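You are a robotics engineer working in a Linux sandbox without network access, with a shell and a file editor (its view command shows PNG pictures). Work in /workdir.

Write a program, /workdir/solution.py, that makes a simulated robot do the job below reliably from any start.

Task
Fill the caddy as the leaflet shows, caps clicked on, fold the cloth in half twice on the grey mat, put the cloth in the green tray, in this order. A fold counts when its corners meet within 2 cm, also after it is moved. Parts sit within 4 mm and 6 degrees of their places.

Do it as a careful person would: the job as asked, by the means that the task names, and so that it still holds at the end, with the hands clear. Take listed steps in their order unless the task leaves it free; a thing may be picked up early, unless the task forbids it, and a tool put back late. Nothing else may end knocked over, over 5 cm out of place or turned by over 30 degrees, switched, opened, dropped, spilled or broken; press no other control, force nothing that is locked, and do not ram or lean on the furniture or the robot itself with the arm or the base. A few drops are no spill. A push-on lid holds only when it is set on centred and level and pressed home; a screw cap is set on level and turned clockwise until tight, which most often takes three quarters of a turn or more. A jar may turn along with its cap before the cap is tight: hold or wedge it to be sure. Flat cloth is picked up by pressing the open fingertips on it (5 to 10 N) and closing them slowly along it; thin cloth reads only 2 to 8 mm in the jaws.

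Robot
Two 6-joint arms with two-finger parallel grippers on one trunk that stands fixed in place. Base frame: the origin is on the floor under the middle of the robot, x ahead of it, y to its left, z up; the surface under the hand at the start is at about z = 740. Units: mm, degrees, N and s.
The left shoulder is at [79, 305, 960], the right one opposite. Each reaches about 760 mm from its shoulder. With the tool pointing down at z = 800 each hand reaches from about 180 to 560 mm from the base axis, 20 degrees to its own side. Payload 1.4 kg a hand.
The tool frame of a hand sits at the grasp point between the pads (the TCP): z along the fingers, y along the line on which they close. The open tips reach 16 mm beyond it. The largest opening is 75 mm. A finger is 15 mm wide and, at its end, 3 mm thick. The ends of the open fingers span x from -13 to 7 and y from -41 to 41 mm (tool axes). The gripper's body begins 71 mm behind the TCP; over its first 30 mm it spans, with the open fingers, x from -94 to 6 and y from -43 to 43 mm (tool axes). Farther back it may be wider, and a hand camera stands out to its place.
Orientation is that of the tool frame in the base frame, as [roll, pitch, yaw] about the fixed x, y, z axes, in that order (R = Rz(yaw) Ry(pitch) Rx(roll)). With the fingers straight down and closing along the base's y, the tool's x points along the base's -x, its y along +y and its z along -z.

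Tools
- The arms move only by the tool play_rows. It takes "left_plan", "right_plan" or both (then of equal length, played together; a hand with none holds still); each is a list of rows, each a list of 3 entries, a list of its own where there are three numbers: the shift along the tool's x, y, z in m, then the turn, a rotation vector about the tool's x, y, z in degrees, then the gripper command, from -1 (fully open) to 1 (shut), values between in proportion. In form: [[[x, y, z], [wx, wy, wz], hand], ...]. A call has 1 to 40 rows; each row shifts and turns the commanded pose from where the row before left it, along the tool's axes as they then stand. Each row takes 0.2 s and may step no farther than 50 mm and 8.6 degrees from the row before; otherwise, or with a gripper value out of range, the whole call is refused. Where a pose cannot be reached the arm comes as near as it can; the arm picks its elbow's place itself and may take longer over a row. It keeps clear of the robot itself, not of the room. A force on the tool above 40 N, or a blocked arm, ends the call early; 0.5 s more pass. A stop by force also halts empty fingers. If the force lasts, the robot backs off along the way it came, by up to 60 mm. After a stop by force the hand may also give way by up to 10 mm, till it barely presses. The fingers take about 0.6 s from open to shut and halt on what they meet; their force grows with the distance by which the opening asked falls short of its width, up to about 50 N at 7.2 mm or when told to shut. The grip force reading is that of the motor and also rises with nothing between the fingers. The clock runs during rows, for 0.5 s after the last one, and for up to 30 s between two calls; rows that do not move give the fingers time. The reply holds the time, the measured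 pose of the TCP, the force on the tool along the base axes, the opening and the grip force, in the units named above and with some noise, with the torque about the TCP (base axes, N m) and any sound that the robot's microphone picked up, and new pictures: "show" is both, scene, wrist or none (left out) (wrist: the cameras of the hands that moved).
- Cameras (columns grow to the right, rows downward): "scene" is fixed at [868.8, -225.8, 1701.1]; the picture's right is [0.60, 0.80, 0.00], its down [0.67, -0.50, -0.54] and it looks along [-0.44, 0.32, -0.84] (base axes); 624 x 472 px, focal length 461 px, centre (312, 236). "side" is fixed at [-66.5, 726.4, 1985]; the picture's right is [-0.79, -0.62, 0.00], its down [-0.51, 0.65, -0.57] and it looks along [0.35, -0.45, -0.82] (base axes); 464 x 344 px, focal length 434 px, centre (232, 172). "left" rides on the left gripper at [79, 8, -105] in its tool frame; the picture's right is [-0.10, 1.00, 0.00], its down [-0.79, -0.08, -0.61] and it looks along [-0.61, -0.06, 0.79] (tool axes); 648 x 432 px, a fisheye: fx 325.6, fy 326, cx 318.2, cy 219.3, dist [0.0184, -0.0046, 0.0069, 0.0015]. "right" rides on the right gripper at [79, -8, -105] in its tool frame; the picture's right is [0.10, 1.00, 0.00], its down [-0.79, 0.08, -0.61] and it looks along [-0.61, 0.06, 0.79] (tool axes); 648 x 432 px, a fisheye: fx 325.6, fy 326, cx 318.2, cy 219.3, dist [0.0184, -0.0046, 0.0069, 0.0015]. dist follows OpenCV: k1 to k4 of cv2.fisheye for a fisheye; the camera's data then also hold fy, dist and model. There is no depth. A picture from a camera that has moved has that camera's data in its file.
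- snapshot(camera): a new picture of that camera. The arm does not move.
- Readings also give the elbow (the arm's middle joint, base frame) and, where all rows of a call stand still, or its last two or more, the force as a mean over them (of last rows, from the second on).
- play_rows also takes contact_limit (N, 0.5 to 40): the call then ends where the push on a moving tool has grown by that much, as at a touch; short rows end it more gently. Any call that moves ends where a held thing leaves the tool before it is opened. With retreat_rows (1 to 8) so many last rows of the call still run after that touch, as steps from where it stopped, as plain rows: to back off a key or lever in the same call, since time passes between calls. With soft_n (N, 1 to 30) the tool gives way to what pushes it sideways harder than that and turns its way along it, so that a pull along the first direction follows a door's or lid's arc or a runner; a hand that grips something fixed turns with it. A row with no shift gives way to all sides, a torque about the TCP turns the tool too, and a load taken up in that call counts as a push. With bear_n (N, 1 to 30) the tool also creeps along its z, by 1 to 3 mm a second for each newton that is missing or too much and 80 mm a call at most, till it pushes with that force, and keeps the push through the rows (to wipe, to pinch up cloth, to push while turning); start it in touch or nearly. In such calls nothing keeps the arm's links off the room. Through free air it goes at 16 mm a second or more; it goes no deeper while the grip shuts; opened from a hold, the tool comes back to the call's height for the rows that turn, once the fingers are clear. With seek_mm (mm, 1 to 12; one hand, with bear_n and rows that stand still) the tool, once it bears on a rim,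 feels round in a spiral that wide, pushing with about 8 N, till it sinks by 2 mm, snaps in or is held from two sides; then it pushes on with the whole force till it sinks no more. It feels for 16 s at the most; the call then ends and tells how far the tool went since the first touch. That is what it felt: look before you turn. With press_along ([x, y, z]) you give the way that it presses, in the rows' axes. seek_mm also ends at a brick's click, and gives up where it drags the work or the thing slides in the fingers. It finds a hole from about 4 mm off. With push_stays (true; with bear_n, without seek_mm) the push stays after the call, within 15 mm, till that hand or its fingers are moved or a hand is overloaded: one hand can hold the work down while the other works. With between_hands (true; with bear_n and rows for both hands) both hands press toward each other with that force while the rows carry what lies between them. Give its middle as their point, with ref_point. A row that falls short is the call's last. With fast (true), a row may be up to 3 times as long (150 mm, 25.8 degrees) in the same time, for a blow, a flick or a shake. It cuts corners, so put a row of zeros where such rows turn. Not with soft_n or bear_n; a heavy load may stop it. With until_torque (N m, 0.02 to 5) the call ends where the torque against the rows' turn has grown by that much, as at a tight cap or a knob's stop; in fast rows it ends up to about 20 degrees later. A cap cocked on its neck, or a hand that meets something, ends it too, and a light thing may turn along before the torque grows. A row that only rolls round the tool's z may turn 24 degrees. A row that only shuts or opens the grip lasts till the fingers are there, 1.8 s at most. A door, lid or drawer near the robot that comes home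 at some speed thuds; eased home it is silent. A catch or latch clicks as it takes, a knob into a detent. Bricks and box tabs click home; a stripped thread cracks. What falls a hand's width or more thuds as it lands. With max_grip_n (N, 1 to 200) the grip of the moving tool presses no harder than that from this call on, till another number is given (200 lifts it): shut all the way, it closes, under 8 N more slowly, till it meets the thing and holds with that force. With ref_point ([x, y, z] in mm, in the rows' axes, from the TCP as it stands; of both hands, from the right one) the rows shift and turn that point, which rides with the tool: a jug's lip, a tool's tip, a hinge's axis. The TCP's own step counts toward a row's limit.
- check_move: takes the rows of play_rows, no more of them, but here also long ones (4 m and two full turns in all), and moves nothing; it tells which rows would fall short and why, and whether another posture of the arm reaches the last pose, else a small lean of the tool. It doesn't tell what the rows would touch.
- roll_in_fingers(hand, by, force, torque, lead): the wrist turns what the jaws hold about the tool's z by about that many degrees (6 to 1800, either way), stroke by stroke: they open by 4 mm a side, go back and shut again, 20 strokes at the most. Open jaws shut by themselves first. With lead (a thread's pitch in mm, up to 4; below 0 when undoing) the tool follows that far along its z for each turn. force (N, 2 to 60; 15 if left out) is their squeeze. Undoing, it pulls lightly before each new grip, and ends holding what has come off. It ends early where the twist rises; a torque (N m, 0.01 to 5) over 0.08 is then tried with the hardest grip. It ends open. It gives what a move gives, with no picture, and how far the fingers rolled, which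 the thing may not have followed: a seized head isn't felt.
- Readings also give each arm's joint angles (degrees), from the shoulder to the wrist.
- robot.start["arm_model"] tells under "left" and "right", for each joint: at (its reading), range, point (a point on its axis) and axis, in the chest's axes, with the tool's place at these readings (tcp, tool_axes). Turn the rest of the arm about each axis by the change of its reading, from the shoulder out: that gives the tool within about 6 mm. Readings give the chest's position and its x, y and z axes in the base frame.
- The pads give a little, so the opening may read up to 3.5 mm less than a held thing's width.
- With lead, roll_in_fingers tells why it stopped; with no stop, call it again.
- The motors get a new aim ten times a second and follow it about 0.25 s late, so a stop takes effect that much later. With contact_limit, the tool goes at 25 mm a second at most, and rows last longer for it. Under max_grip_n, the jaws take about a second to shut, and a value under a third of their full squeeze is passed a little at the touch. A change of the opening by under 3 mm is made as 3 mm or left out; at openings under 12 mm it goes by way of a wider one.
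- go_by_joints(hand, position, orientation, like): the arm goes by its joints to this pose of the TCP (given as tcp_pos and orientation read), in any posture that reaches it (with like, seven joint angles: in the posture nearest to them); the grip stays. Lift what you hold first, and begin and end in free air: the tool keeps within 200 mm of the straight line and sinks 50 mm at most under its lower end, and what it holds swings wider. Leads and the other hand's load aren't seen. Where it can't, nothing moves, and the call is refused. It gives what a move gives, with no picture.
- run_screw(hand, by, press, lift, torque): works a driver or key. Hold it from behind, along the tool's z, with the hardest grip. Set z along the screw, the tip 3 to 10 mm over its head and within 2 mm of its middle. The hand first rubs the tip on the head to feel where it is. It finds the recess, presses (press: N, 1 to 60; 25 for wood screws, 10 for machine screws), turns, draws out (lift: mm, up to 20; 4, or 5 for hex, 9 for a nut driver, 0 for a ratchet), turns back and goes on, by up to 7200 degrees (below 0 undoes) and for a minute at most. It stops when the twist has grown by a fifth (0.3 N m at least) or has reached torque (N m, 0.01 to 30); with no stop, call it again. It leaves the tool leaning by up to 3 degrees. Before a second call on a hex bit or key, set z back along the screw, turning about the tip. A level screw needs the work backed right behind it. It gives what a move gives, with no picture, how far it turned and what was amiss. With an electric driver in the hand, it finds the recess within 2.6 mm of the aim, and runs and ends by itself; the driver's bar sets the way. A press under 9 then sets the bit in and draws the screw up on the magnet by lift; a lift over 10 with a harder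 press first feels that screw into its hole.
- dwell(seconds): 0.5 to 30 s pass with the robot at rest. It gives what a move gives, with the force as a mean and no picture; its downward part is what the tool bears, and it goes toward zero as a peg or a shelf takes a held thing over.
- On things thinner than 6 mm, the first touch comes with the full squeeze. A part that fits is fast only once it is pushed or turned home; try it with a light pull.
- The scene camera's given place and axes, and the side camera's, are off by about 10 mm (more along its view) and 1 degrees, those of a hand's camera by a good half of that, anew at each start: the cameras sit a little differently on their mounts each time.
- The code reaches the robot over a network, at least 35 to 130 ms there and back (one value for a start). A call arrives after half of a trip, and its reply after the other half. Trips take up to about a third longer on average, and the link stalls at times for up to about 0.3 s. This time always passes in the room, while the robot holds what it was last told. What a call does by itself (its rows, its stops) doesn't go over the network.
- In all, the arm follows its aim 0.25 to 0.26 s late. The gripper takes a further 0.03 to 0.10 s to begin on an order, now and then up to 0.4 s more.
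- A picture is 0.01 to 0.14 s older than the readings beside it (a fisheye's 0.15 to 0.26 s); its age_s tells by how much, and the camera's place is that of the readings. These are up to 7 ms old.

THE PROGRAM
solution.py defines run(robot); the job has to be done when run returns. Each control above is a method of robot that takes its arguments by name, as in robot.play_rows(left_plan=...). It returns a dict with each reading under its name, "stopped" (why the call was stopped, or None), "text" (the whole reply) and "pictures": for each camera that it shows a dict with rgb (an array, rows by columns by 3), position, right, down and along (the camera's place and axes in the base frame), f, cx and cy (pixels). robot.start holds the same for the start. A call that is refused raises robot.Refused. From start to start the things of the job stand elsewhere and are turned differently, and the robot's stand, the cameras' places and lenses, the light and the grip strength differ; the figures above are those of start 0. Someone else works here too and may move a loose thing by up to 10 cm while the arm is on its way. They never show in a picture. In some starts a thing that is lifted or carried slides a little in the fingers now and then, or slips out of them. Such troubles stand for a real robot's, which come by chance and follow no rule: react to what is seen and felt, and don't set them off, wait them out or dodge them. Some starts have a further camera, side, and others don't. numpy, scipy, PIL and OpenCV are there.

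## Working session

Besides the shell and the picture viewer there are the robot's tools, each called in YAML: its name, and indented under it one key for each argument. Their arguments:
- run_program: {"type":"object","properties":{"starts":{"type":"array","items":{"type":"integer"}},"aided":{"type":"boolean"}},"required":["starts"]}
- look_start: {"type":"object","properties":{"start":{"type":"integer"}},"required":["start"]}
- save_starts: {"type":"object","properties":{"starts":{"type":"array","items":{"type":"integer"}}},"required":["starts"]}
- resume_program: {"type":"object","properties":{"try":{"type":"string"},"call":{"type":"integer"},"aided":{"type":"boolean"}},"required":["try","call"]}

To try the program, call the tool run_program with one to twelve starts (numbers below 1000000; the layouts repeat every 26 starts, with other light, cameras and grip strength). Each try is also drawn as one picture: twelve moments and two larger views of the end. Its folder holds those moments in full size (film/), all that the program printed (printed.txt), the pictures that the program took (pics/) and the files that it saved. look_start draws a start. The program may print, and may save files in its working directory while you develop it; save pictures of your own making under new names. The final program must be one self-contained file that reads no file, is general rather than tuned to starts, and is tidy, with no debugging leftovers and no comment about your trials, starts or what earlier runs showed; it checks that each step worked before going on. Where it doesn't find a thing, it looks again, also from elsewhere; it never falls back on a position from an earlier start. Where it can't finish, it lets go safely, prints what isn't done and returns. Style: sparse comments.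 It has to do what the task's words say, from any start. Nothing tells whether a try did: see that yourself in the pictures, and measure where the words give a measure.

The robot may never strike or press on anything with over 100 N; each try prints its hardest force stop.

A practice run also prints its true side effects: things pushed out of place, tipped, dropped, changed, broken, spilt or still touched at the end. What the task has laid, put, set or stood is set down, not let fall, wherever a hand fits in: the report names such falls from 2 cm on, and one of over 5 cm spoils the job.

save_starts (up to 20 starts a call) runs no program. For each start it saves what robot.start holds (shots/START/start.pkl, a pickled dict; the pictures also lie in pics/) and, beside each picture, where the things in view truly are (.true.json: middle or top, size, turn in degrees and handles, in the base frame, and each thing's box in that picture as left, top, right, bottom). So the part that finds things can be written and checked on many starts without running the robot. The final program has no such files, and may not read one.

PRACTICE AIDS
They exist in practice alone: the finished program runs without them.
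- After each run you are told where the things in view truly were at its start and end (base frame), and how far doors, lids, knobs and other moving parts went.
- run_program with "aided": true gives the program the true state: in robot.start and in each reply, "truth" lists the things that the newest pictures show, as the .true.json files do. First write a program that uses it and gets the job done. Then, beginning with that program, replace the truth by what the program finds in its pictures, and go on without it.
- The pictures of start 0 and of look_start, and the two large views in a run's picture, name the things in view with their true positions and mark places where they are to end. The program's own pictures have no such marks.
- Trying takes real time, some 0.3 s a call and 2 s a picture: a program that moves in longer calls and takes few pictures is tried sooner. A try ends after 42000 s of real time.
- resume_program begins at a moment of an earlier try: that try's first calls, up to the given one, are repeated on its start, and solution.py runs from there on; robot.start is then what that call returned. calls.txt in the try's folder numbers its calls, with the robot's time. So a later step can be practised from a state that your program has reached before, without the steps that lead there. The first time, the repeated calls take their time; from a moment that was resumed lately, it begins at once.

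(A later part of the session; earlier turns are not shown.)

run_program:
  starts: [1015,1041,1067,1000,1006,1008,1034,1060,1086,1046,1001,1009]
  aided: true

```text
start 1015: the program ran to its end; ended at 585 s after 285 calls; force stops 0; side effects: none; picture: runs/208_start1015/film.png
truly, at the start (base frame, mm): marker caddy middle [689.0, 77.0, 763.0], turned -174.0 degrees; black marker middle [473.0, 147.0, 755.0], turned -90.0 degrees; blue marker middle [473.0, 235.0, 755.0], turned -90.0 degrees; red marker middle [473.0, 105.0, 755.0], turned -90.0 degrees; green marker middle [473.0, 191.0, 755.0], turned -90.0 degrees; board eraser middle [657.0, 225.0, 755.0], turned -103.0 degrees; board spray bottle middle [375.0, -120.0, 798.0], turned -109.0 degrees; black marker cap middle [454.0, 25.0, 750.0], turned 161.0 degrees; blue marker cap middle [392.0, -14.0, 750.0], turned -91.0 degrees; red marker cap middle [631.0, -65.0, 752.0], turned -139.0 degrees; green marker cap middle [362.0, 231.0, 750.0], turned 118.0 degrees; cloth middle [613.0, -254.0, 744.0], its own corners [[433.0, -133.0, 743.0], [491.0, -433.0, 743.0], [792.0, -370.0, 741.0], [738.0, -86.0, 743.0]], 99% lying open; grey mat top [584.0, -255.0, 742.0], turned -90.0 degrees; tray top [654.0, -588.0, 744.0], turned -84.0 degrees
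truly, at the end (base frame, mm): marker caddy middle [689.0, 77.0, 763.0], turned -174.0 degrees; black marker middle [473.0, 147.0, 755.0], turned -90.0 degrees; blue marker middle [473.0, 235.0, 755.0], turned -90.0 degrees; red marker middle [473.0, 105.0, 755.0], turned -90.0 degrees; green marker middle [473.0, 191.0, 755.0], turned -90.0 degrees; board eraser middle [657.0, 225.0, 755.0], turned -103.0 degrees; board spray bottle middle [626.0, 92.0, 804.0], turned -123.0 degrees; black marker cap middle [454.0, 25.0, 750.0], turned 161.0 degrees; blue marker cap middle [392.0, -14.0, 750.0], turned -91.0 degrees; red marker cap middle [634.0, -64.0, 752.0], turned 21.0 degrees; green marker cap middle [362.0, 231.0, 750.0], turned 118.0 degrees; cloth middle [652.0, -597.0, 748.0], its own corners [[711.0, -681.0, 748.0], [715.0, -679.0, 746.0], [717.0, -675.0, 745.0], [708.0, -680.0, 753.0]], 26% lying open; grey mat top [584.0, -255.0, 742.0], turned -90.0 degrees; tray top [638.0, -588.0, 744.0], turned -94.0 degrees
calls 285 real 790

start 1041: the program ran to its end; ended at 568 s after 261 calls; force stops 0; side effects: none; picture: runs/208_start1041/film.png
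truly, at the start (base frame, mm): marker caddy middle [689.0, 77.0, 763.0], turned -174.0 degrees; black marker middle [473.0, 147.0, 755.0], turned -90.0 degrees; blue marker middle [473.0, 235.0, 755.0], turned -90.0 degrees; red marker middle [473.0, 105.0, 755.0], turned -90.0 degrees; green marker middle [473.0, 191.0, 755.0], turned -90.0 degrees; board eraser middle [657.0, 225.0, 755.0], turned -103.0 degrees; board spray bottle middle [375.0, -120.0, 798.0], turned -109.0 degrees; black marker cap middle [454.0, 25.0, 750.0], turned 161.0 degrees; blue marker cap middle [392.0, -14.0, 750.0], turned -91.0 degrees; red marker cap middle [631.0, -65.0, 752.0], turned -139.0 degrees; green marker cap middle [362.0, 231.0, 750.0], turned 118.0 degrees; cloth middle [613.0, -254.0, 744.0], its own corners [[433.0, -133.0, 743.0], [491.0, -433.0, 743.0], [792.0, -370.0, 741.0], [738.0, -86.0, 743.0]], 99% lying open; grey mat top [584.0, -255.0, 742.0], turned -90.0 degrees; tray top [654.0, -588.0, 744.0], turned -84.0 degrees
truly, at the end (base frame, mm): marker caddy middle [689.0, 77.0, 763.0], turned -174.0 degrees; black marker middle [473.0, 147.0, 755.0], turned -90.0 degrees; blue marker middle [473.0, 235.0, 755.0], turned -90.0 degrees; red marker middle [473.0, 105.0, 755.0], turned -90.0 degrees; green marker middle [473.0, 191.0, 755.0], turned -90.0 degrees; board eraser middle [657.0, 225.0, 755.0], turned -103.0 degrees; board spray bottle middle [625.0, 92.0, 804.0], turned -113.0 degrees; black marker cap middle [454.0, 25.0, 750.0], turned 161.0 degrees; blue marker cap middle [392.0, -14.0, 750.0], turned -91.0 degrees; red marker cap middle [634.0, -64.0, 752.0], turned 22.0 degrees; green marker cap middle [362.0, 231.0, 750.0], turned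 118.0 degrees; cloth middle [641.0, -611.0, 756.0], its own corners [[721.0, -685.0, 745.0], [697.0, -686.0, 750.0], [705.0, -682.0, 750.0], [711.0, -676.0, 767.0]], 20% lying open; grey mat top [584.0, -255.0, 742.0], turned -90.0 degrees; tray top [637.0, -591.0, 744.0], turned -93.0 degrees
calls 261 real 797

start 1067: the program ran to its end; ended at 527 s after 258 calls; force stops 0; side effects: none; picture: runs/208_start1067/film.png
truly, at the start (base frame, mm): marker caddy middle [689.0, 77.0, 763.0], turned -174.0 degrees; black marker middle [473.0, 147.0, 755.0], turned -90.0 degrees; blue marker middle [473.0, 235.0, 755.0], turned -90.0 degrees; red marker middle [473.0, 105.0, 755.0], turned -90.0 degrees; green marker middle [473.0, 191.0, 755.0], turned -90.0 degrees; board eraser middle [657.0, 225.0, 755.0], turned -103.0 degrees; board spray bottle middle [375.0, -120.0, 798.0], turned -109.0 degrees; black marker cap middle [454.0, 25.0, 750.0], turned 161.0 degrees; blue marker cap middle [392.0, -14.0, 750.0], turned -91.0 degrees; red marker cap middle [631.0, -65.0, 752.0], turned -139.0 degrees; green marker cap middle [362.0, 231.0, 750.0], turned 118.0 degrees; cloth middle [613.0, -254.0, 744.0], its own corners [[433.0, -133.0, 743.0], [491.0, -433.0, 743.0], [792.0, -370.0, 741.0], [738.0, -86.0, 743.0]], 99% lying open; grey mat top [584.0, -255.0, 742.0], turned -90.0 degrees; tray top [654.0, -588.0, 744.0], turned -84.0 degrees
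truly, at the end (base frame, mm): marker caddy middle [689.0, 77.0, 763.0], turned -174.0 degrees; black marker middle [473.0, 147.0, 755.0], turned -90.0 degrees; blue marker middle [473.0, 235.0, 755.0], turned -90.0 degrees; red marker middle [473.0, 105.0, 755.0], turned -90.0 degrees; green marker middle [473.0, 191.0, 755.0], turned -90.0 degrees; board eraser middle [657.0, 225.0, 755.0], turned -103.0 degrees; board spray bottle middle [627.0, 92.0, 804.0], turned -116.0 degrees; black marker cap middle [454.0, 25.0, 750.0], turned 161.0 degrees; blue marker cap middle [392.0, -14.0, 750.0], turned -91.0 degrees; red marker cap middle [634.0, -64.0, 752.0], turned 21.0 degrees; green marker cap middle [362.0, 231.0, 750.0], turned 118.0 degrees; cloth middle [628.0, -596.0, 755.0], its own corners [[684.0, -682.0, 748.0], [681.0, -683.0, 746.0], [686.0, -679.0, 745.0], [684.0, -679.0, 759.0]], 21% lying open; grey mat top [584.0, -255.0, 742.0], turned -90.0 degrees; tray top [630.0, -586.0, 744.0], turned -96.0 degrees
calls 258 real 806

start 1000: the program ran to its end; ended at 560 s after 256 calls; force stops 0; side effects: none; picture: runs/208_start1000/film.png
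truly, at the start (base frame, mm): marker caddy middle [571.0, 362.0, 763.0], turned -6.0 degrees; black marker middle [423.0, 497.0, 755.0], turned -90.0 degrees; blue marker middle [423.0, 585.0, 755.0], turned -90.0 degrees; red marker middle [423.0, 455.0, 755.0], turned -90.0 degrees; green marker middle [423.0, 541.0, 755.0], turned -90.0 degrees; board eraser middle [563.0, 501.0, 755.0], turned -7.0 degrees; board spray bottle middle [325.0, 233.0, 798.0], turned 72.0 degrees; black marker cap middle [327.0, 352.0, 750.0], turned 163.0 degrees; blue marker cap middle [429.0, 307.0, 750.0], turned -158.0 degrees; red marker cap middle [325.0, 452.0, 750.0], turned -124.0 degrees; green marker cap middle [723.0, 469.0, 750.0], turned -174.0 degrees; cloth middle [534.0, 95.0, 744.0], its own corners [[363.0, 227.0, 743.0], [400.0, -76.0, 743.0], [705.0, -32.0, 743.0], [670.0, 253.0, 743.0]], 99% lying open; grey mat top [534.0, 95.0, 742.0], turned -90.0 degrees; tray top [695.0, -223.0, 744.0], turned -107.0 degrees
truly, at the end (base frame, mm): marker caddy middle [571.0, 362.0, 763.0], turned -6.0 degrees; black marker middle [423.0, 497.0, 755.0], turned -90.0 degrees; blue marker middle [423.0, 585.0, 755.0], turned -90.0 degrees; red marker middle [423.0, 455.0, 755.0], turned -90.0 degrees; green marker middle [423.0, 541.0, 755.0], turned -90.0 degrees; board eraser middle [563.0, 501.0, 755.0], turned -7.0 degrees; board spray bottle middle [628.0, 335.0, 804.0], turned 19.0 degrees; black marker cap middle [327.0, 352.0, 750.0], turned 163.0 degrees; blue marker cap middle [429.0, 307.0, 750.0], turned -158.0 degrees; red marker cap middle [325.0, 452.0, 750.0], turned -124.0 degrees; green marker cap middle [723.0, 469.0, 750.0], turned -174.0 degrees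; cloth middle [671.0, -248.0, 749.0], its own corners [[731.0, -333.0, 747.0], [724.0, -333.0, 747.0], [724.0, -327.0, 745.0], [735.0, -322.0, 762.0]], 27% lying open; grey mat top [534.0, 95.0, 742.0], turned -90.0 degrees; tray top [669.0, -229.0, 744.0], turned -107.0 degrees
calls 256 real 754

start 1006: the program ran to its end; ended at 545 s after 247 calls; force stops 0; side effects: none; picture: runs/208_start1006/film.png
truly, at the start (base frame, mm): marker caddy middle [691.0, 256.0, 763.0], turned 2.0 degrees; black marker middle [473.0, 397.0, 755.0], turned -90.0 degrees; blue marker middle [473.0, 485.0, 755.0], turned -90.0 degrees; red marker middle [473.0, 355.0, 755.0], turned -90.0 degrees; green marker middle [473.0, 441.0, 755.0], turned -90.0 degrees; board eraser middle [718.0, 420.0, 755.0], turned 51.0 degrees; board spray bottle middle [516.0, 222.0, 798.0], turned 91.0 degrees; black marker cap middle [392.0, 222.0, 750.0], turned -145.0 degrees; blue marker cap middle [440.0, 222.0, 750.0], turned -79.0 degrees; red marker cap middle [358.0, 466.0, 750.0], turned -42.0 degrees; green marker cap middle [533.0, 302.0, 750.0], turned -52.0 degrees; cloth middle [584.0, -5.0, 744.0], its own corners [[413.0, 127.0, 743.0], [450.0, -176.0, 743.0], [755.0, -132.0, 743.0], [720.0, 153.0, 743.0]], 99% lying open; grey mat top [584.0, -5.0, 742.0], turned -90.0 degrees; tray top [759.0, -339.0, 744.0], turned -96.0 degrees
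truly, at the end (base frame, mm): marker caddy middle [691.0, 256.0, 763.0], turned 2.0 degrees; black marker middle [473.0, 397.0, 755.0], turned -90.0 degrees; blue marker middle [473.0, 485.0, 755.0], turned -90.0 degrees; red marker middle [473.0, 355.0, 755.0], turned -90.0 degrees; green marker middle [473.0, 441.0, 755.0], turned -90.0 degrees; board eraser middle [718.0, 420.0, 755.0], turned 51.0 degrees; board spray bottle middle [751.0, 237.0, 804.0], turned 121.0 degrees; black marker cap middle [392.0, 222.0, 750.0], turned -145.0 degrees; blue marker cap middle [440.0, 222.0, 750.0], turned -79.0 degrees; red marker cap middle [358.0, 466.0, 750.0], turned -42.0 degrees; green marker cap middle [533.0, 302.0, 750.0], turned -52.0 degrees; cloth middle [738.0, -354.0, 748.0], its own corners [[795.0, -433.0, 754.0], [801.0, -437.0, 754.0], [804.0, -432.0, 753.0], [799.0, -429.0, 761.0]], 26% lying open; grey mat top [584.0, -5.0, 742.0], turned -90.0 degrees; tray top [736.0, -342.0, 744.0], turned -97.0 degrees
calls 247 real 717

start 1008: the program ran to its end; ended at 465 s after 221 calls; force stops 0; side effects: none; picture: runs/208_start1008/film.png
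truly, at the start (base frame, mm): marker caddy middle [478.0, 255.0, 763.0], turned -85.0 degrees; black marker middle [323.0, 347.0, 755.0], turned -90.0 degrees; blue marker middle [323.0, 435.0, 755.0], turned -90.0 degrees; red marker middle [323.0, 305.0, 755.0], turned -90.0 degrees; green marker middle [323.0, 391.0, 755.0], turned -90.0 degrees; board eraser middle [468.0, 405.0, 755.0], turned 8.0 degrees; board spray bottle middle [364.0, 215.0, 798.0], turned -176.0 degrees; black marker cap middle [289.0, 151.0, 750.0], turned 169.0 degrees; blue marker cap middle [383.0, 150.0, 750.0], turned 16.0 degrees; red marker cap middle [564.0, 329.0, 750.0], turned -90.0 degrees; green marker cap middle [579.0, 263.0, 750.0], turned -129.0 degrees; cloth middle [396.0, -65.0, 744.0], its own corners [[214.0, 51.0, 741.0], [278.0, -247.0, 743.0], [578.0, -176.0, 743.0], [517.0, 106.0, 743.0]], 99% lying open; grey mat top [434.0, -55.0, 742.0], turned -90.0 degrees; tray top [592.0, -380.0, 744.0], turned -102.0 degrees
truly, at the end (base frame, mm): marker caddy middle [478.0, 255.0, 763.0], turned -85.0 degrees; black marker middle [323.0, 347.0, 755.0], turned -90.0 degrees; blue marker middle [323.0, 435.0, 755.0], turned -90.0 degrees; red marker middle [323.0, 305.0, 755.0], turned -90.0 degrees; green marker middle [323.0, 391.0, 755.0], turned -90.0 degrees; board eraser middle [468.0, 405.0, 755.0], turned 8.0 degrees; board spray bottle middle [463.0, 194.0, 804.0], turned -179.0 degrees; black marker cap middle [289.0, 151.0, 750.0], turned 169.0 degrees; blue marker cap middle [383.0, 150.0, 750.0], turned 16.0 degrees; red marker cap middle [564.0, 329.0, 750.0], turned -90.0 degrees; green marker cap middle [579.0, 263.0, 750.0], turned -129.0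 degrees; cloth middle [597.0, -388.0, 749.0], its own corners [[656.0, -473.0, 748.0], [654.0, -468.0, 747.0], [652.0, -466.0, 745.0], [658.0, -470.0, 756.0]], 26% lying open; grey mat top [434.0, -55.0, 742.0], turned -90.0 degrees; tray top [592.0, -380.0, 744.0], turned -102.0 degrees
calls 221 real 671

start 1034: the program ran to its end; ended at 524 s after 257 calls; force stops 0; side effects: none; picture: runs/208_start1034/film.png
truly, at the start (base frame, mm): marker caddy middle [478.0, 255.0, 763.0], turned -85.0 degrees; black marker middle [323.0, 347.0, 755.0], turned -90.0 degrees; blue marker middle [323.0, 435.0, 755.0], turned -90.0 degrees; red marker middle [323.0, 305.0, 755.0], turned -90.0 degrees; green marker middle [323.0, 391.0, 755.0], turned -90.0 degrees; board eraser middle [468.0, 405.0, 755.0], turned 8.0 degrees; board spray bottle middle [364.0, 215.0, 798.0], turned -176.0 degrees; black marker cap middle [289.0, 151.0, 750.0], turned 169.0 degrees; blue marker cap middle [383.0, 150.0, 750.0], turned 16.0 degrees; red marker cap middle [564.0, 329.0, 750.0], turned -90.0 degrees; green marker cap middle [579.0, 263.0, 750.0], turned -129.0 degrees; cloth middle [396.0, -65.0, 744.0], its own corners [[214.0, 51.0, 741.0], [278.0, -247.0, 743.0], [578.0, -176.0, 743.0], [517.0, 106.0, 743.0]], 99% lying open; grey mat top [434.0, -55.0, 742.0], turned -90.0 degrees; tray top [592.0, -380.0, 744.0], turned -102.0 degrees
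truly, at the end (base frame, mm): marker caddy middle [478.0, 255.0, 763.0], turned -85.0 degrees; black marker middle [323.0, 347.0, 755.0], turned -90.0 degrees; blue marker middle [323.0, 435.0, 755.0], turned -90.0 degrees; red marker middle [323.0, 305.0, 755.0], turned -90.0 degrees; green marker middle [323.0, 391.0, 755.0], turned -90.0 degrees; board eraser middle [468.0, 405.0, 755.0], turned 8.0 degrees; board spray bottle middle [462.0, 194.0, 804.0], turned -176.0 degrees; black marker cap middle [289.0, 151.0, 750.0], turned 169.0 degrees; blue marker cap middle [383.0, 150.0, 750.0], turned 16.0 degrees; red marker cap middle [564.0, 329.0, 750.0], turned -90.0 degrees; green marker cap middle [579.0, 263.0, 750.0], turned -129.0 degrees; cloth middle [595.0, -396.0, 754.0], its own corners [[656.0, -474.0, 758.0], [655.0, -473.0, 756.0], [647.0, -478.0, 750.0], [655.0, -469.0, 765.0]], 24% lying open; grey mat top [434.0, -55.0, 742.0], turned -90.0 degrees; tray top [592.0, -380.0, 744.0], turned -102.0 degrees
calls 257 real 724

start 1060: the program ran to its end; ended at 412 s after 198 calls; force stops 0; side effects: none; picture: runs/208_start1060/film.png
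truly, at the start (base frame, mm): marker caddy middle [478.0, 255.0, 763.0], turned -85.0 degrees; black marker middle [323.0, 347.0, 755.0], turned -90.0 degrees; blue marker middle [323.0, 435.0, 755.0], turned -90.0 degrees; red marker middle [323.0, 305.0, 755.0], turned -90.0 degrees; green marker middle [323.0, 391.0, 755.0], turned -90.0 degrees; board eraser middle [468.0, 405.0, 755.0], turned 8.0 degrees; board spray bottle middle [364.0, 215.0, 798.0], turned -176.0 degrees; black marker cap middle [289.0, 151.0, 750.0], turned 169.0 degrees; blue marker cap middle [383.0, 150.0, 750.0], turned 16.0 degrees; red marker cap middle [564.0, 329.0, 750.0], turned -90.0 degrees; green marker cap middle [579.0, 263.0, 750.0], turned -129.0 degrees; cloth middle [396.0, -65.0, 744.0], its own corners [[214.0, 51.0, 741.0], [278.0, -247.0, 743.0], [578.0, -176.0, 743.0], [517.0, 106.0, 743.0]], 99% lying open; grey mat top [434.0, -55.0, 742.0], turned -90.0 degrees; tray top [592.0, -380.0, 744.0], turned -102.0 degrees
truly, at the end (base frame, mm): marker caddy middle [478.0, 255.0, 763.0], turned -85.0 degrees; black marker middle [323.0, 347.0, 755.0], turned -90.0 degrees; blue marker middle [323.0, 435.0, 755.0], turned -90.0 degrees; red marker middle [323.0, 305.0, 755.0], turned -90.0 degrees; green marker middle [323.0, 391.0, 755.0], turned -90.0 degrees; board eraser middle [468.0, 405.0, 755.0], turned 8.0 degrees; board spray bottle middle [464.0, 195.0, 804.0], turned 177.0 degrees; black marker cap middle [289.0, 151.0, 750.0], turned 169.0 degrees; blue marker cap middle [383.0, 150.0, 750.0], turned 16.0 degrees; red marker cap middle [564.0, 329.0, 750.0], turned -90.0 degrees; green marker cap middle [579.0, 263.0, 750.0], turned -129.0 degrees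; cloth middle [558.0, -369.0, 761.0], its own corners [[664.0, -475.0, 758.0], [576.0, -376.0, 745.0], [584.0, -363.0, 745.0], [665.0, -464.0, 752.0]], 29% lying open; grey mat top [434.0, -55.0, 742.0], turned -90.0 degrees; tray top [592.0, -380.0, 744.0], turned -102.0 degrees
calls 198 real 614

start 1086: the program ran to its end; ended at 501 s after 251 calls; force stops 0; side effects: none; picture: runs/208_start1086/film.png
truly, at the start (base frame, mm): marker caddy middle [478.0, 255.0, 763.0], turned -85.0 degrees; black marker middle [323.0, 347.0, 755.0], turned -90.0 degrees; blue marker middle [323.0, 435.0, 755.0], turned -90.0 degrees; red marker middle [323.0, 305.0, 755.0], turned -90.0 degrees; green marker middle [323.0, 391.0, 755.0], turned -90.0 degrees; board eraser middle [468.0, 405.0, 755.0], turned 8.0 degrees; board spray bottle middle [364.0, 215.0, 798.0], turned -176.0 degrees; black marker cap middle [289.0, 151.0, 750.0], turned 169.0 degrees; blue marker cap middle [383.0, 150.0, 750.0], turned 16.0 degrees; red marker cap middle [564.0, 329.0, 750.0], turned -90.0 degrees; green marker cap middle [579.0, 263.0, 750.0], turned -129.0 degrees; cloth middle [396.0, -65.0, 744.0], its own corners [[214.0, 51.0, 741.0], [278.0, -247.0, 743.0], [578.0, -176.0, 743.0], [517.0, 106.0, 743.0]], 99% lying open; grey mat top [434.0, -55.0, 742.0], turned -90.0 degrees; tray top [592.0, -380.0, 744.0], turned -102.0 degrees
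truly, at the end (base frame, mm): marker caddy middle [478.0, 255.0, 763.0], turned -85.0 degrees; black marker middle [323.0, 347.0, 755.0], turned -90.0 degrees; blue marker middle [323.0, 435.0, 755.0], turned -90.0 degrees; red marker middle [323.0, 305.0, 755.0], turned -90.0 degrees; green marker middle [323.0, 391.0, 755.0], turned -90.0 degrees; board eraser middle [468.0, 405.0, 755.0], turned 8.0 degrees; board spray bottle middle [463.0, 194.0, 804.0], turned -174.0 degrees; black marker cap middle [289.0, 151.0, 750.0], turned 169.0 degrees; blue marker cap middle [383.0, 150.0, 750.0], turned 16.0 degrees; red marker cap middle [564.0, 329.0, 750.0], turned -90.0 degrees; green marker cap middle [579.0, 263.0, 750.0], turned -129.0 degrees; cloth middle [601.0, -388.0, 749.0], its own corners [[658.0, -472.0, 760.0], [657.0, -466.0, 753.0], [657.0, -468.0, 745.0], [662.0, -466.0, 758.0]], 26% lying open; grey mat top [434.0, -55.0, 742.0], turned -90.0 degrees; tray top [592.0, -380.0, 744.0], turned -102.0 degrees
calls 251 real 725

start 1046: the program ran to its end; ended at 431 s after 205 calls; force stops 0; side effects: none; picture: runs/208_start1046/film.png
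truly, at the start (base frame, mm): marker caddy middle [545.0, 317.0, 763.0], turned 88.0 degrees; black marker middle [323.0, 397.0, 755.0], turned -90.0 degrees; blue marker middle [323.0, 485.0, 755.0], turned -90.0 degrees; red marker middle [323.0, 355.0, 755.0], turned -90.0 degrees; green marker middle [323.0, 441.0, 755.0], turned -90.0 degrees; board eraser middle [494.0, 482.0, 755.0], turned 7.0 degrees; board spray bottle middle [415.0, 212.0, 798.0], turned 90.0 degrees; black marker cap middle [208.0, 421.0, 750.0], turned -66.0 degrees; blue marker cap middle [341.0, 232.0, 750.0], turned -174.0 degrees; red marker cap middle [415.0, 297.0, 750.0], turned -3.0 degrees; green marker cap middle [333.0, 305.0, 750.0], turned -129.0 degrees; cloth middle [410.0, 6.0, 744.0], its own corners [[239.0, 139.0, 743.0], [276.0, -165.0, 743.0], [581.0, -122.0, 743.0], [546.0, 165.0, 743.0]], 99% lying open; grey mat top [434.0, -5.0, 742.0], turned -90.0 degrees; tray top [505.0, -336.0, 744.0], turned -95.0 degrees
truly, at the end (base frame, mm): marker caddy middle [545.0, 317.0, 763.0], turned 88.0 degrees; black marker middle [323.0, 397.0, 755.0], turned -90.0 degrees; blue marker middle [323.0, 485.0, 755.0], turned -90.0 degrees; red marker middle [323.0, 355.0, 755.0], turned -90.0 degrees; green marker middle [323.0, 441.0, 755.0], turned -90.0 degrees; board eraser middle [494.0, 482.0, 755.0], turned 7.0 degrees; board spray bottle middle [566.0, 379.0, 804.0], turned 68.0 degrees; black marker cap middle [208.0, 421.0, 750.0], turned -66.0 degrees; blue marker cap middle [341.0, 232.0, 750.0], turned -174.0 degrees; red marker cap middle [415.0, 297.0, 750.0], turned -3.0 degrees; green marker cap middle [333.0, 305.0, 750.0], turned -129.0 degrees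; cloth middle [505.0, -348.0, 751.0], its own corners [[571.0, -425.0, 759.0], [567.0, -423.0, 752.0], [571.0, -424.0, 747.0], [573.0, -422.0, 759.0]], 26% lying open; grey mat top [434.0, -5.0, 742.0], turned -90.0 degrees; tray top [505.0, -336.0, 744.0], turned -96.0 degrees
calls 205 real 576

start 1001: the program ran to its end; ended at 494 s after 223 calls; force stops 0; side effects: none; picture: runs/208_start1001/film.png
truly, at the start (base frame, mm): marker caddy middle [539.0, 350.0, 763.0], turned -90.0 degrees; black marker middle [373.0, 447.0, 755.0], turned -90.0 degrees; blue marker middle [373.0, 535.0, 755.0], turned -90.0 degrees; red marker middle [373.0, 405.0, 755.0], turned -90.0 degrees; green marker middle [373.0, 491.0, 755.0], turned -90.0 degrees; board eraser middle [590.0, 506.0, 755.0], turned 178.0 degrees; board spray bottle middle [324.0, 269.0, 798.0], turned -22.0 degrees; black marker cap middle [297.0, 352.0, 750.0], turned -135.0 degrees; blue marker cap middle [408.0, 255.0, 750.0], turned 131.0 degrees; red marker cap middle [680.0, 458.0, 750.0], turned -103.0 degrees; green marker cap middle [641.0, 355.0, 750.0], turned -53.0 degrees; cloth middle [471.0, 13.0, 744.0], its own corners [[302.0, 149.0, 743.0], [333.0, -155.0, 743.0], [639.0, -118.0, 743.0], [610.0, 169.0, 743.0]], 99% lying open; grey mat top [484.0, 45.0, 742.0], turned -90.0 degrees; tray top [588.0, -255.0, 744.0], turned -91.0 degrees
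truly, at the end (base frame, mm): marker caddy middle [539.0, 350.0, 763.0], turned -90.0 degrees; black marker middle [373.0, 447.0, 755.0], turned -90.0 degrees; blue marker middle [373.0, 535.0, 755.0], turned -90.0 degrees; red marker middle [373.0, 405.0, 755.0], turned -90.0 degrees; green marker middle [373.0, 491.0, 755.0], turned -90.0 degrees; board eraser middle [590.0, 506.0, 755.0], turned 178.0 degrees; board spray bottle middle [518.0, 290.0, 804.0], turned -8.0 degrees; black marker cap middle [297.0, 352.0, 750.0], turned -135.0 degrees; blue marker cap middle [408.0, 255.0, 750.0], turned 131.0 degrees; red marker cap middle [680.0, 458.0, 750.0], turned -103.0 degrees; green marker cap middle [641.0, 355.0, 750.0], turned -53.0 degrees; cloth middle [590.0, -278.0, 749.0], its own corners [[660.0, -350.0, 756.0], [659.0, -352.0, 751.0], [655.0, -349.0, 745.0], [656.0, -353.0, 762.0]], 26% lying open; grey mat top [484.0, 45.0, 742.0], turned -90.0 degrees; tray top [584.0, -263.0, 744.0], turned -93.0 degrees
calls 223 real 662

start 1009: the program ran to its end; ended at 444 s after 195 calls; force stops 0; side effects: none; picture: runs/208_start1009/film.png
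truly, at the start (base frame, mm): marker caddy middle [605.0, 261.0, 763.0], turned -141.0 degrees; black marker middle [373.0, 347.0, 755.0], turned -90.0 degrees; blue marker middle [373.0, 435.0, 755.0], turned -90.0 degrees; red marker middle [373.0, 305.0, 755.0], turned -90.0 degrees; green marker middle [373.0, 391.0, 755.0], turned -90.0 degrees; board eraser middle [635.0, 418.0, 755.0], turned -29.0 degrees; board spray bottle middle [365.0, 224.0, 798.0], turned 97.0 degrees; black marker cap middle [474.0, 282.0, 750.0], turned 130.0 degrees; blue marker cap middle [299.0, 168.0, 750.0], turned -164.0 degrees; red marker cap middle [459.0, 169.0, 750.0], turned 7.0 degrees; green marker cap middle [377.0, 165.0, 750.0], turned 116.0 degrees; cloth middle [524.0, -80.0, 744.0], its own corners [[355.0, 56.0, 743.0], [386.0, -248.0, 743.0], [692.0, -211.0, 741.0], [663.0, 76.0, 743.0]], 99% lying open; grey mat top [484.0, -55.0, 742.0], turned -90.0 degrees; tray top [708.0, -372.0, 744.0], turned -86.0 degrees
truly, at the end (base frame, mm): marker caddy middle [605.0, 261.0, 763.0], turned -141.0 degrees; black marker middle [373.0, 347.0, 755.0], turned -90.0 degrees; blue marker middle [373.0, 435.0, 755.0], turned -90.0 degrees; red marker middle [373.0, 305.0, 755.0], turned -90.0 degrees; green marker middle [373.0, 391.0, 755.0], turned -90.0 degrees; board eraser middle [635.0, 418.0, 755.0], turned -29.0 degrees; board spray bottle middle [365.0, 224.0, 798.0], turned 97.0 degrees; black marker cap middle [474.0, 282.0, 750.0], turned 130.0 degrees; blue marker cap middle [299.0, 168.0, 750.0], turned -164.0 degrees; red marker cap middle [459.0, 169.0, 750.0], turned 7.0 degrees; green marker cap middle [377.0, 165.0, 750.0], turned 116.0 degrees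; cloth middle [695.0, -383.0, 748.0], its own corners [[773.0, -453.0, 752.0], [772.0, -455.0, 746.0], [772.0, -451.0, 745.0], [693.0, -383.0, 749.0]], 26% lying open; grey mat top [484.0, -55.0, 742.0], turned -90.0 degrees; tray top [685.0, -373.0, 744.0], turned -86.0 degrees
calls 195 real 641
```

```bash
cd /workdir && python3 t162.py 208; python3 t180.py 208
```

```text
Vl4 208.1009 L21 l1 t24 F1  -6,-10| -7, -1 r  0, -1, -1 dc1   1,  0 up -10,  0, 3| -4, -5, 1|-23, -1, 8 F2  -3,  0, 2| -1, -6, 1| -4, -1, 8  9/ 6 E 107/107
Vl4 208.1067 L1  r1 t6  F1  -7, -4| -6,  5 r  7, -8, 19 dc1   2,  2 up  -5, -1, 3| -8,  2, 2|-22, -4,14 F2   1,  1, 3| -2,  4, 2| -4,  5,14 15/ 6 E 14/ 6
Vl4 208.1086 L20 l1 t24 F1  -9, -9|-14,  2 r  2, -2,  3 dc1  11,  6 up  -1, -1, 3| -4,  3, 2|-19,  1, 8 F2   1, -1, 3| -4,  3, 2| -3,  6, 6  9/ 7 E 16/ 7
Vl4 208.1001 L13 l1 t15 F1  -6,-10| -8,  1 r  1, -4,  8 dc1   6,  4 up -12,  4, 4| -4,  1, 8|-20, -1,16 F2   2,  8, 5|  3,  1, 5| -1,  7,16 18/ 8 E 17/ 5
Vl4 208.1015 L1  r1 t6  F1  -3, -3| -7,  0 r  9, -7, 20 dc1   4,  7 up -11,  2, 3| -7,  3, 2|-27,  3,16 F2  -1,  1, 3| -4,  2, 2| -8,  3,14 16/ 9 E 13/10
Vl4 208.1046 L6  l1 t15 F1  -8, -8|-10,  2 r  0, -1, -1 dc1   0,  1 up -18, -1, 3| -8, -6, 8|-28, -2,10 F2  -1,  2, 4| -4, -6, 3| -2,  2, 9 10/ 9 E 12/ 6
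Vl4 208.1008 L20 l1 t18 F1  -6,  2| -1,  9 r  3, -3, 14 dc1   1,  1 up  -4,  1, 4| -3,  7, 4|-20,  7, 9 F2   3,  0, 2| -3,  8, 2|  1,  9, 8 12/10 E 13/ 8
Vl4 208.1034 L20 l1 t18 F1 -11, -8| -6,  6 r -2,  1,  7 dc1   0,  1 up -18, -4, 3| -8,  0,10|-25, -1,16 F2  -4,  1, 8| -4, -1, 6| -8,  6,19 21/10 E 19/12
Vl4 208.1060 L20 l1 t18 F1 -10, -8|-12,  5 r -1,  0, -1 dc1   1, -1 up  -3, -4, 5| -8, -5, 3|-12,  1, 7 F2   6, -6, 4| -6, -5, 2|  1,  4, 6 12/12 E 138/138
Vl4 208.1006 L18 l1 t28 F1  -7, -9|-10,  2 r -1,  1,  2 dc1   5, -1 up -17,  4, 3| -4, -3, 2|-34,  3, 8 F2  -6,  4, 3|  0, -6, 1| -9,  5, 6 15/14 E 11/ 9
Vl4 208.1041 L1  r1 t6  F1   3, -8| -9, -2 r 12, -9, 15 dc1   4,  4 up  -4, -1, 3| -5, -2, 2|-40, -6,15 F2   6, 12, 0| -4, -1, 2|-16, 11,15 27/22 E 26/24
Vl4 208.1000 L12 l1 t15 F1  -6,-10| -9, -2 r  0, -1,  6 dc1   3, -3 up   8,  5, 0| -1, -8, 2|-17,  3,22 F2  11,  9, 0|  1, -6, 1|-11, 14,22 32/24 E 22/16
l4 208.1000 L12 l8  z -0.8  2.4 slid -0.6 w 2.4 drag   0   0   0 r   0, -1,  6 F2 24 E 16
l4 208.1009 L21 l8  z -0.8  2.1 slid  0.5 w 3.0 drag   0   0   1 r   0, -1, -1 F2 6 E 107
l4 208.1034 L20 l8  z -0.3  2.7 slid -1.0 w 3.4 drag   0   0   1 r  -2,  1,  7 F2 10 E 12
l4 208.1046 L6  l8  z  0.2  3.3 slid -1.9 w 2.4 drag   0   0   1 r   0, -1, -1 F2 9 E 6
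l4 208.1060 L20 l8  z -0.5  2.6 slid -1.1 w 3.0 drag   0   0   0 r  -1,  0, -1 F2 12 E 138
l4 208.1008 L20 l8  z -0.4  2.4 slid  2.3 w 2.9 drag   2   1   1 r   3, -3, 14 F2 10 E 8
l4 208.1041 L1  r13 z -0.0  2.9 slid  4.3 w 3.1 drag   4   3   6 r  12, -9, 15 F2 22 E 24
l4 208.1067 L1  r13 z -0.5  2.5 slid  6.1 w 2.8 drag   3   3   3 r   7, -8, 19 F2 6 E 6
l4 208.1006 L18 l10 z -1.0  2.2 slid  0.8 w 2.9 drag   4   4   3 r  -1,  1,  2 F2 14 E 9
l4 208.1001 L13 l9  z  0.3  3.2 slid  2.8 w 3.7 drag   6   6   7 r   1, -4,  8 F2 8 E 5
l4 208.1015 L1  r13 z -1.4  1.7 slid  3.5 w 3.2 drag   8   8   8 r   9, -7, 20 F2 9 E 10
l4 208.1086 L20 l8  z -0.2  2.7 slid -0.4 w 3.3 drag   6   8  12 r   2, -2,  3 F2 7 E 7
12 low-drag F2 [6, 6, 9, 10, 10, 12, 14, 22, 24]
```

```bash
cd /workdir && for s in 1009 1060; do echo == $s; sed -n '/^FOLD_AGAIN/,$p' runs/208_start$s/out.txt | tr -s ' ' | cut -c1-170 | head -24; grep -B7 '^FOLD_AGAIN' runs/208_start$s/out.txt | tr -s ' ' | cut -c1-170; done; ls runs/208_start1009/ | grep v_ | tr '\n' ' '
```

```text
== 1009
FOLD_AGAIN 121 c3 -9,-136, 9| -2, 2, 2| -5, -3, 1| -3, 2, 8| SPREAD 9 xy 6 top 15 41.4 75.0 
checkpoint 121 fold-again
 refit tray 0.89 moved [-0. 0. 0.1] err [-0.7 -0.4 2.2] tilt None
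 refit tray 0.89 moved [-0.9 1.9 -1.1] err [ 0.3 -1.3 1.1] tilt None
 tray tilt 6 [-2. 2.] 4 -> -8 (-10)
stack 138 c3 -9,-136, 9| -2, 2, 2| -5, -3, 1| -3, 2, 8| SPREAD 9 xy 6 top 15 74.4 69.9 err -0.5,-1.0 1.7,-1.0
 pin [24. 8.] [30. 9.]
 pinch right tilt 26 z 0.0 -0.9 -> -0.8 inner slid -20.3 opening 2.1
gripped 145 c3 -8,-131, 7| 0, 0, 3| -1, 0, 2| -3, 3, 6| SPREAD 7 xy 4 top 16 74.4 2.1 
 drape skew -9 tilt 39
down 147 c3 198,-379, 12| -0, 1, 3| -1, 2, 1| -4, 4, 4| SPREAD 7 xy 6 top 22 74.4 2.1 
freed 149 c3 126,-313, 7| 1, 3, 10| 1, -1, 2| -74, 71, -5| SPREAD 104 xy 104 top 27 74.4 28.2 
aslant 155 c3 126,-313, 7| 1, 3, 10| 1, -1, 2| -74, 71, -5| SPREAD 104 xy 104 top 27 74.4 74.7 
 height 18 lag 4 -4 [10. 12. 20. 5.]
patted 163 c3 126,-313, 7| 5, 2, 5| 2, -1, 2| -74, 72, 2| SPREAD 105 xy 105 top 26 74.4 0.0 
aslant 169 c3 126,-313, 7| 5, 2, 5| 2, -1, 2| -74, 72, 2| SPREAD 105 xy 105 top 26 74.4 75.0 
 height 7 lag 4 -4 [3. 5. 8. 5.]
 JUMP 176 tray [ 542. -372. 744.] [ 683. -374. 744.]
 JUMP 176 green tray [ 542. -372. 755.] [ 683. -374. 755.]
 refit tray 0.92 moved [-1.2 -3. 0.5] err [-0.8 -1.1 1.6] tilt None
 tray tilt 9 [-24. -3.] -8 -> 3 (4)
 refit tray 0.92 moved [-0.2 -1.4 0.3] err [-0.2 -0.9 2. ] tilt None
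 tray tilt 6 [-22. -1.] 3 -> 4 (4)
 refit tray 0.96 moved [-0.5 0.7 0.2] err [-0.7 -0.2 2.2] tilt None
@c3 up f-31,40 t-23,9 v1
above 94 c3 -23,-122, 9| -7, 7, 3| -6, -1, 1| -17, 16, 8| SPREAD 25 xy 23 top 21 41.4 74.7 
 c23 [ 1. -1.] outmost [ 3. -0.] top [-22. 1.] [-23. 1.]
above 107 c3 -11,-133, 9| -3, 4, 3| -5, -3, 1| -5, 5, 8| SPREAD 11 xy 8 top 16 41.4 75.0 
 c23 [ 1. -1.] outmost [ 4. -1.] top [-6. 1.] [-7. 0.]
above 119 c3 -9,-136, 9| -2, 2, 2| -5, -3, 1| -3, 2, 8| SPREAD 9 xy 6 top 15 41.4 75.0 
 c23 [ 1. -1.] outmost [ 3. -1.] top [-3. 0.] [-4. -1.]
FOLD_AGAIN 121 c3 -9,-136, 9| -2, 2, 2| -5, -3, 1| -3, 2, 8| SPREAD 9 xy 6 top 15 41.4 75.0 
== 1060
FOLD_AGAIN 168 c3 -7,-127, 7| 0, -8, 4| -8, 1, 2| 3, 2, 6| SPREAD 12 xy 12 top 27 42.5 74.4 
checkpoint 168 fold-again
 refit tray 0.91 moved [-0.7 0.5 1.1] err [-0.2 -0.1 1.5] tilt None
stack 173 c3 -7,-127, 7| 0, -8, 4| -8, 1, 2| 3, 2, 6| SPREAD 12 xy 12 top 27 42.5 69.6 err 1.6,-2.5 5.2,-1.5
 pin [32. 14.] [33. 2.]
 pinch right tilt 26 z -0.3 -1.2 -> -1.2 inner slid -21.8 opening 4.1
gripped 180 c3 -9,-123, 4| 1, -4, 9| -8, 7, 1| -2, 2, 3| SPREAD 16 xy 14 top 27 42.5 4.1 
lifted 184 c3 -23,-108, 76| 0, -1, 7| -8, 8, -5| -2, 3, 0| SPREAD 17 xy 12 top 87 75.1 4.1 
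 blue 0.00 21
 drape skew 5 tilt 36
down 186 c3 294,-369, 8| 92, -98, 12| -6, -14, 0| 90, -94, 5| SPREAD 135 xy 134 top 53 75.1 4.1 
freed 188 c3 302,-360, 10| 99, -95, 12| -5, -14, 0| 98, -84, 7| SPREAD 138 xy 138 top 50 75.1 28.1 
aslant 194 c3 302,-360, 10| 99, -95, 12| -5, -14, 0| 98, -84, 7| SPREAD 138 xy 138 top 50 75.1 74.7 
 height 14 lag 11 -11 [ 1. 1. 13. 8.]
 refit tray 0.65 moved [ 0.1 -1.3 0.5] err [-0.1 -1.4 2. ] tilt None
STOW 198 c3 302,-360, 10| 99, -95, 13| -5, -14, 0| 98, -84, 7| SPREAD 138 xy 138 top 50 75.1 74.7 
checkpoint 198 stow
@c3 open f-41,12 t-15,14
@c3 iron f-17,5 t-13,3
@c3 up f-25,37 t-12,8 v-0
above 152 c3 -18,-120, 8| -5, -1, 5| -9, 2, 3| -8, 9, 7| SPREAD 14 xy 12 top 32 42.5 74.7 
 c23 [ 3. -0.] outmost [ 3. -1.] top [-12. -0.] [-12. -0.]
above 166 c3 -7,-127, 7| 0, -8, 4| -8, 1, 2| 3, 2, 6| SPREAD 12 xy 12 top 27 42.5 74.4 
 c23 [ 3. -0.] outmost [ 9. -4.] top [0. 3.] [0. 4.]
FOLD_AGAIN 168 c3 -7,-127, 7| 0, -8, 4| -8, 1, 2| 3, 2, 6| SPREAD 12 xy 12 top 27 42.5 74.4 
v_014_end-left.jpg v_023_end-right.jpg v_032_far-left.jpg v_033_far-right.jpg v_035_far-left.jpg v_036_far-right.jpg v_038_far-left.jpg v_039_far-right.jpg v_058_above.jpg v_062_above.jpg v_067_end-left.jpg v_077_raised.jpg v_079_target.jpg v_089_up-left.jpg v_094_above.jpg v_107_above.jpg v_119_above.jpg v_138_stack.jpg v_155_aslant.jpg v_169_aslant.jpg 
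```

```bash
cd /workdir && cat cv.sh; ./cv.sh 3 'runs/208_start1009/v_138*' >/dev/null 2>&1; ./cv.sh 3 '208_start1009/v_1[356]*' '208_start1060/v_1[6789]*'; ls runs/208_start1060 | grep v_ | tr '\n' ' '
```

```text
#!/bin/bash
# cv.sh cols globs... : montage of scene crops (round the cloth) and wrist pictures
python3 - "$@" <<'PY'
import glob,cv2,sys,numpy as np
from mont import mont
F=[f for g in sys.argv[2:] for f in sorted(glob.glob('runs/'+g),key=lambda f:(f.split('/')[1],f.split('/')[-1][2:]))];ims=[]
for f in F:
    im=cv2.imread(f)
    if '/s_' in f:
        b,g,r=np.moveaxis(im.astype(float),-1,0);n,_,st,c=cv2.connectedComponentsWithStats(np.uint8((b>1.5*r)&(b>1.1*g)&(b>40)));k=1+st[1:,4].argmax() if n>1 else 0;w=int(max(st[k,2],st[k,3],90)*.7)
        x,y=int(st[k,0]+st[k,2]/2),int(st[k,1]+st[k,3]/2);im=cv2.resize(cv2.copyMakeBorder(im,w,w,w,w,0)[y:y+2*w,x:x+2*w],(300,300),interpolation=cv2.INTER_CUBIC)
    else: im=cv2.resize(im[0:400,124:524],(300,300))
    ims.append(np.uint8(255*(im/255.)**.8))
mont(ims,int(sys.argv[1]),'tmp/a.png',1,[f[5:8]+'.'+f.split('/')[1].split('start')[1]+f.split('/')[-1][1:-4] for f in F])
PY
v_061_drawn63,0.jpg v_074_end-left.jpg v_085_end-right.jpg v_093_far-left.jpg v_094_far-right.jpg v_096_far-left.jpg v_097_far-right.jpg v_099_far-left.jpg v_100_far-right.jpg v_118_above.jpg v_122_above.jpg v_127_end-left.jpg v_135_raised.jpg v_137_target.jpg v_147_up-left.jpg v_152_above.jpg v_166_above.jpg v_173_stack.jpg v_184_lifted.jpg v_194_aslant.jpg 
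```

View /workdir/tmp/a.png

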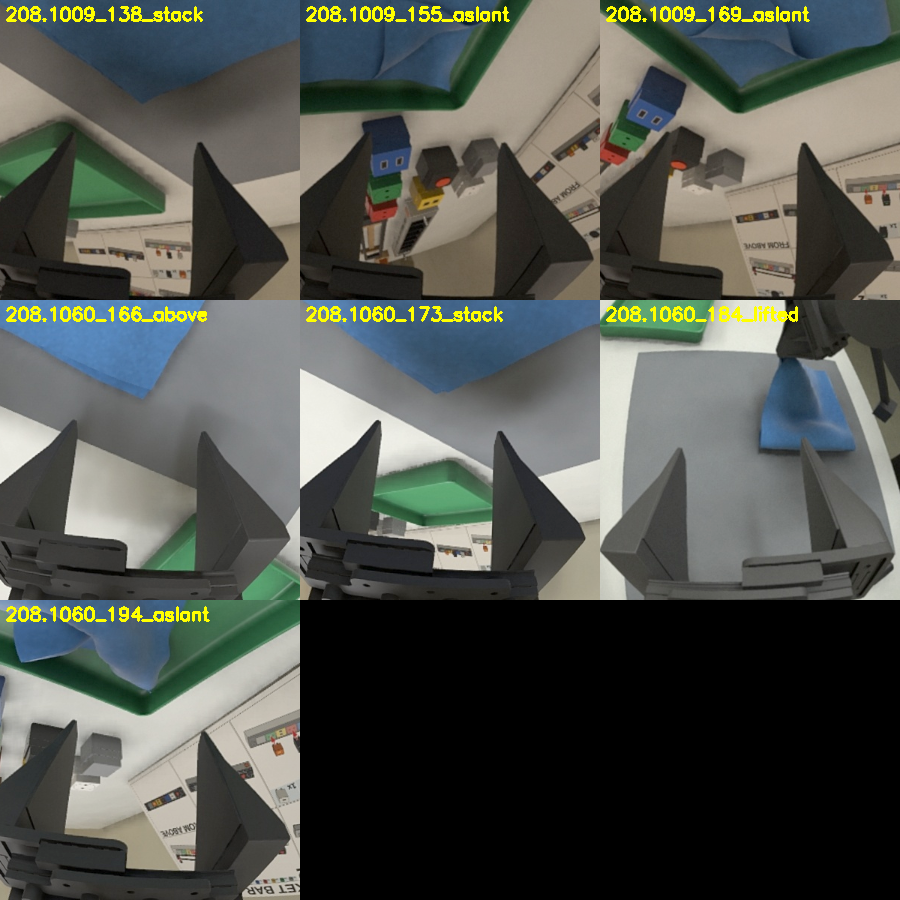

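```bash
cd /workdir && cat > t182.py <<'E'
import sys,glob,re,numpy as np
rows=[]
for d in sorted(glob.glob('runs/*_start*')):
    r=int(d[5:8])
    if r<int(sys.argv[1]): continue
    try: L=[re.sub(r' +',' ',l).strip() for l in open(d+'/out.txt',errors='ignore')]
    except: continue
    g=lambda t:[l for l in L if l.startswith(t) and 'SPREAD' in l]
    if not g('down') or not g('freed') or not g('stack') or not g('gripped'): continue
    S=lambda l:int(re.search(r'SPREAD (\d+) xy (\d+)',l)[1])
    end=[l for l in L if 'SPREAD' in l][-1]
    t=[l for l in L if l.startswith('drape')][-1]
    rows.append((d[5:],S(g('stack')[0]),len(g('stack')),S(g('gripped')[-1]),float(g('gripped')[-1].split()[-1]),S(g('down')[-1]),float(g('down')[-1].split()[-1]),S(g('freed')[-1]),S(end),t))
print(len(rows))
good=[r for r in rows if r[1]<22]
print('good before',len(good),'end ok',sum(r[8]<20 for r in good))
for r in good:
    if r[8]>=20 or r[7]>35: print(*r)
w=np.array([r[4] for r in good]); ok=np.array([r[8]<20 for r in good])
for a,b in ((0,1.85),(1.85,2.2),(2.2,2.55),(2.55,3),(3,3.5),(3.5,9)): print(a,b,((w>=a)&(w<b)).sum(),(~ok&(w>=a)&(w<b)).sum())
E
python3 t182.py 176
```

```text
119
good before 100 end ok 89
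178_start1017 13 1 24 2.9 23 2.7 17 28 drape skew -3 tilt 42
185_start1001 14 1 44 2.2 44 2.2 38 23 drape skew -4 tilt 42
185_start1023 15 1 18 3.2 18 2.2 20 21 drape skew -3 tilt 42
187_start1046 15 1 17 3.1 21 3.1 23 23 drape skew -11 tilt 39
187_start1060 19 1 23 3.0 24 3.0 23 23 drape skew 4 tilt 36
187_start1072 14 1 33 2.9 35 2.9 21 21 drape skew -12 tilt 42
189_start144 19 1 26 3.4 270 3.2 267 270 drape skew -6 tilt 39
189_start149 14 1 26 2.0 26 2.0 27 23 drape skew -8 tilt 39
191_start1015 21 1 16 3.0 110 2.5 106 104 drape skew -28 tilt 42
208_start1009 9 1 7 2.1 7 2.1 104 107 drape skew -9 tilt 39
208_start1060 12 1 16 4.1 135 4.1 138 138 drape skew 5 tilt 36
0 1.85 0 0
1.85 2.2 30 2
2.2 2.55 24 1
2.55 3 32 2
3 3.5 13 5
3.5 9 1 1
```

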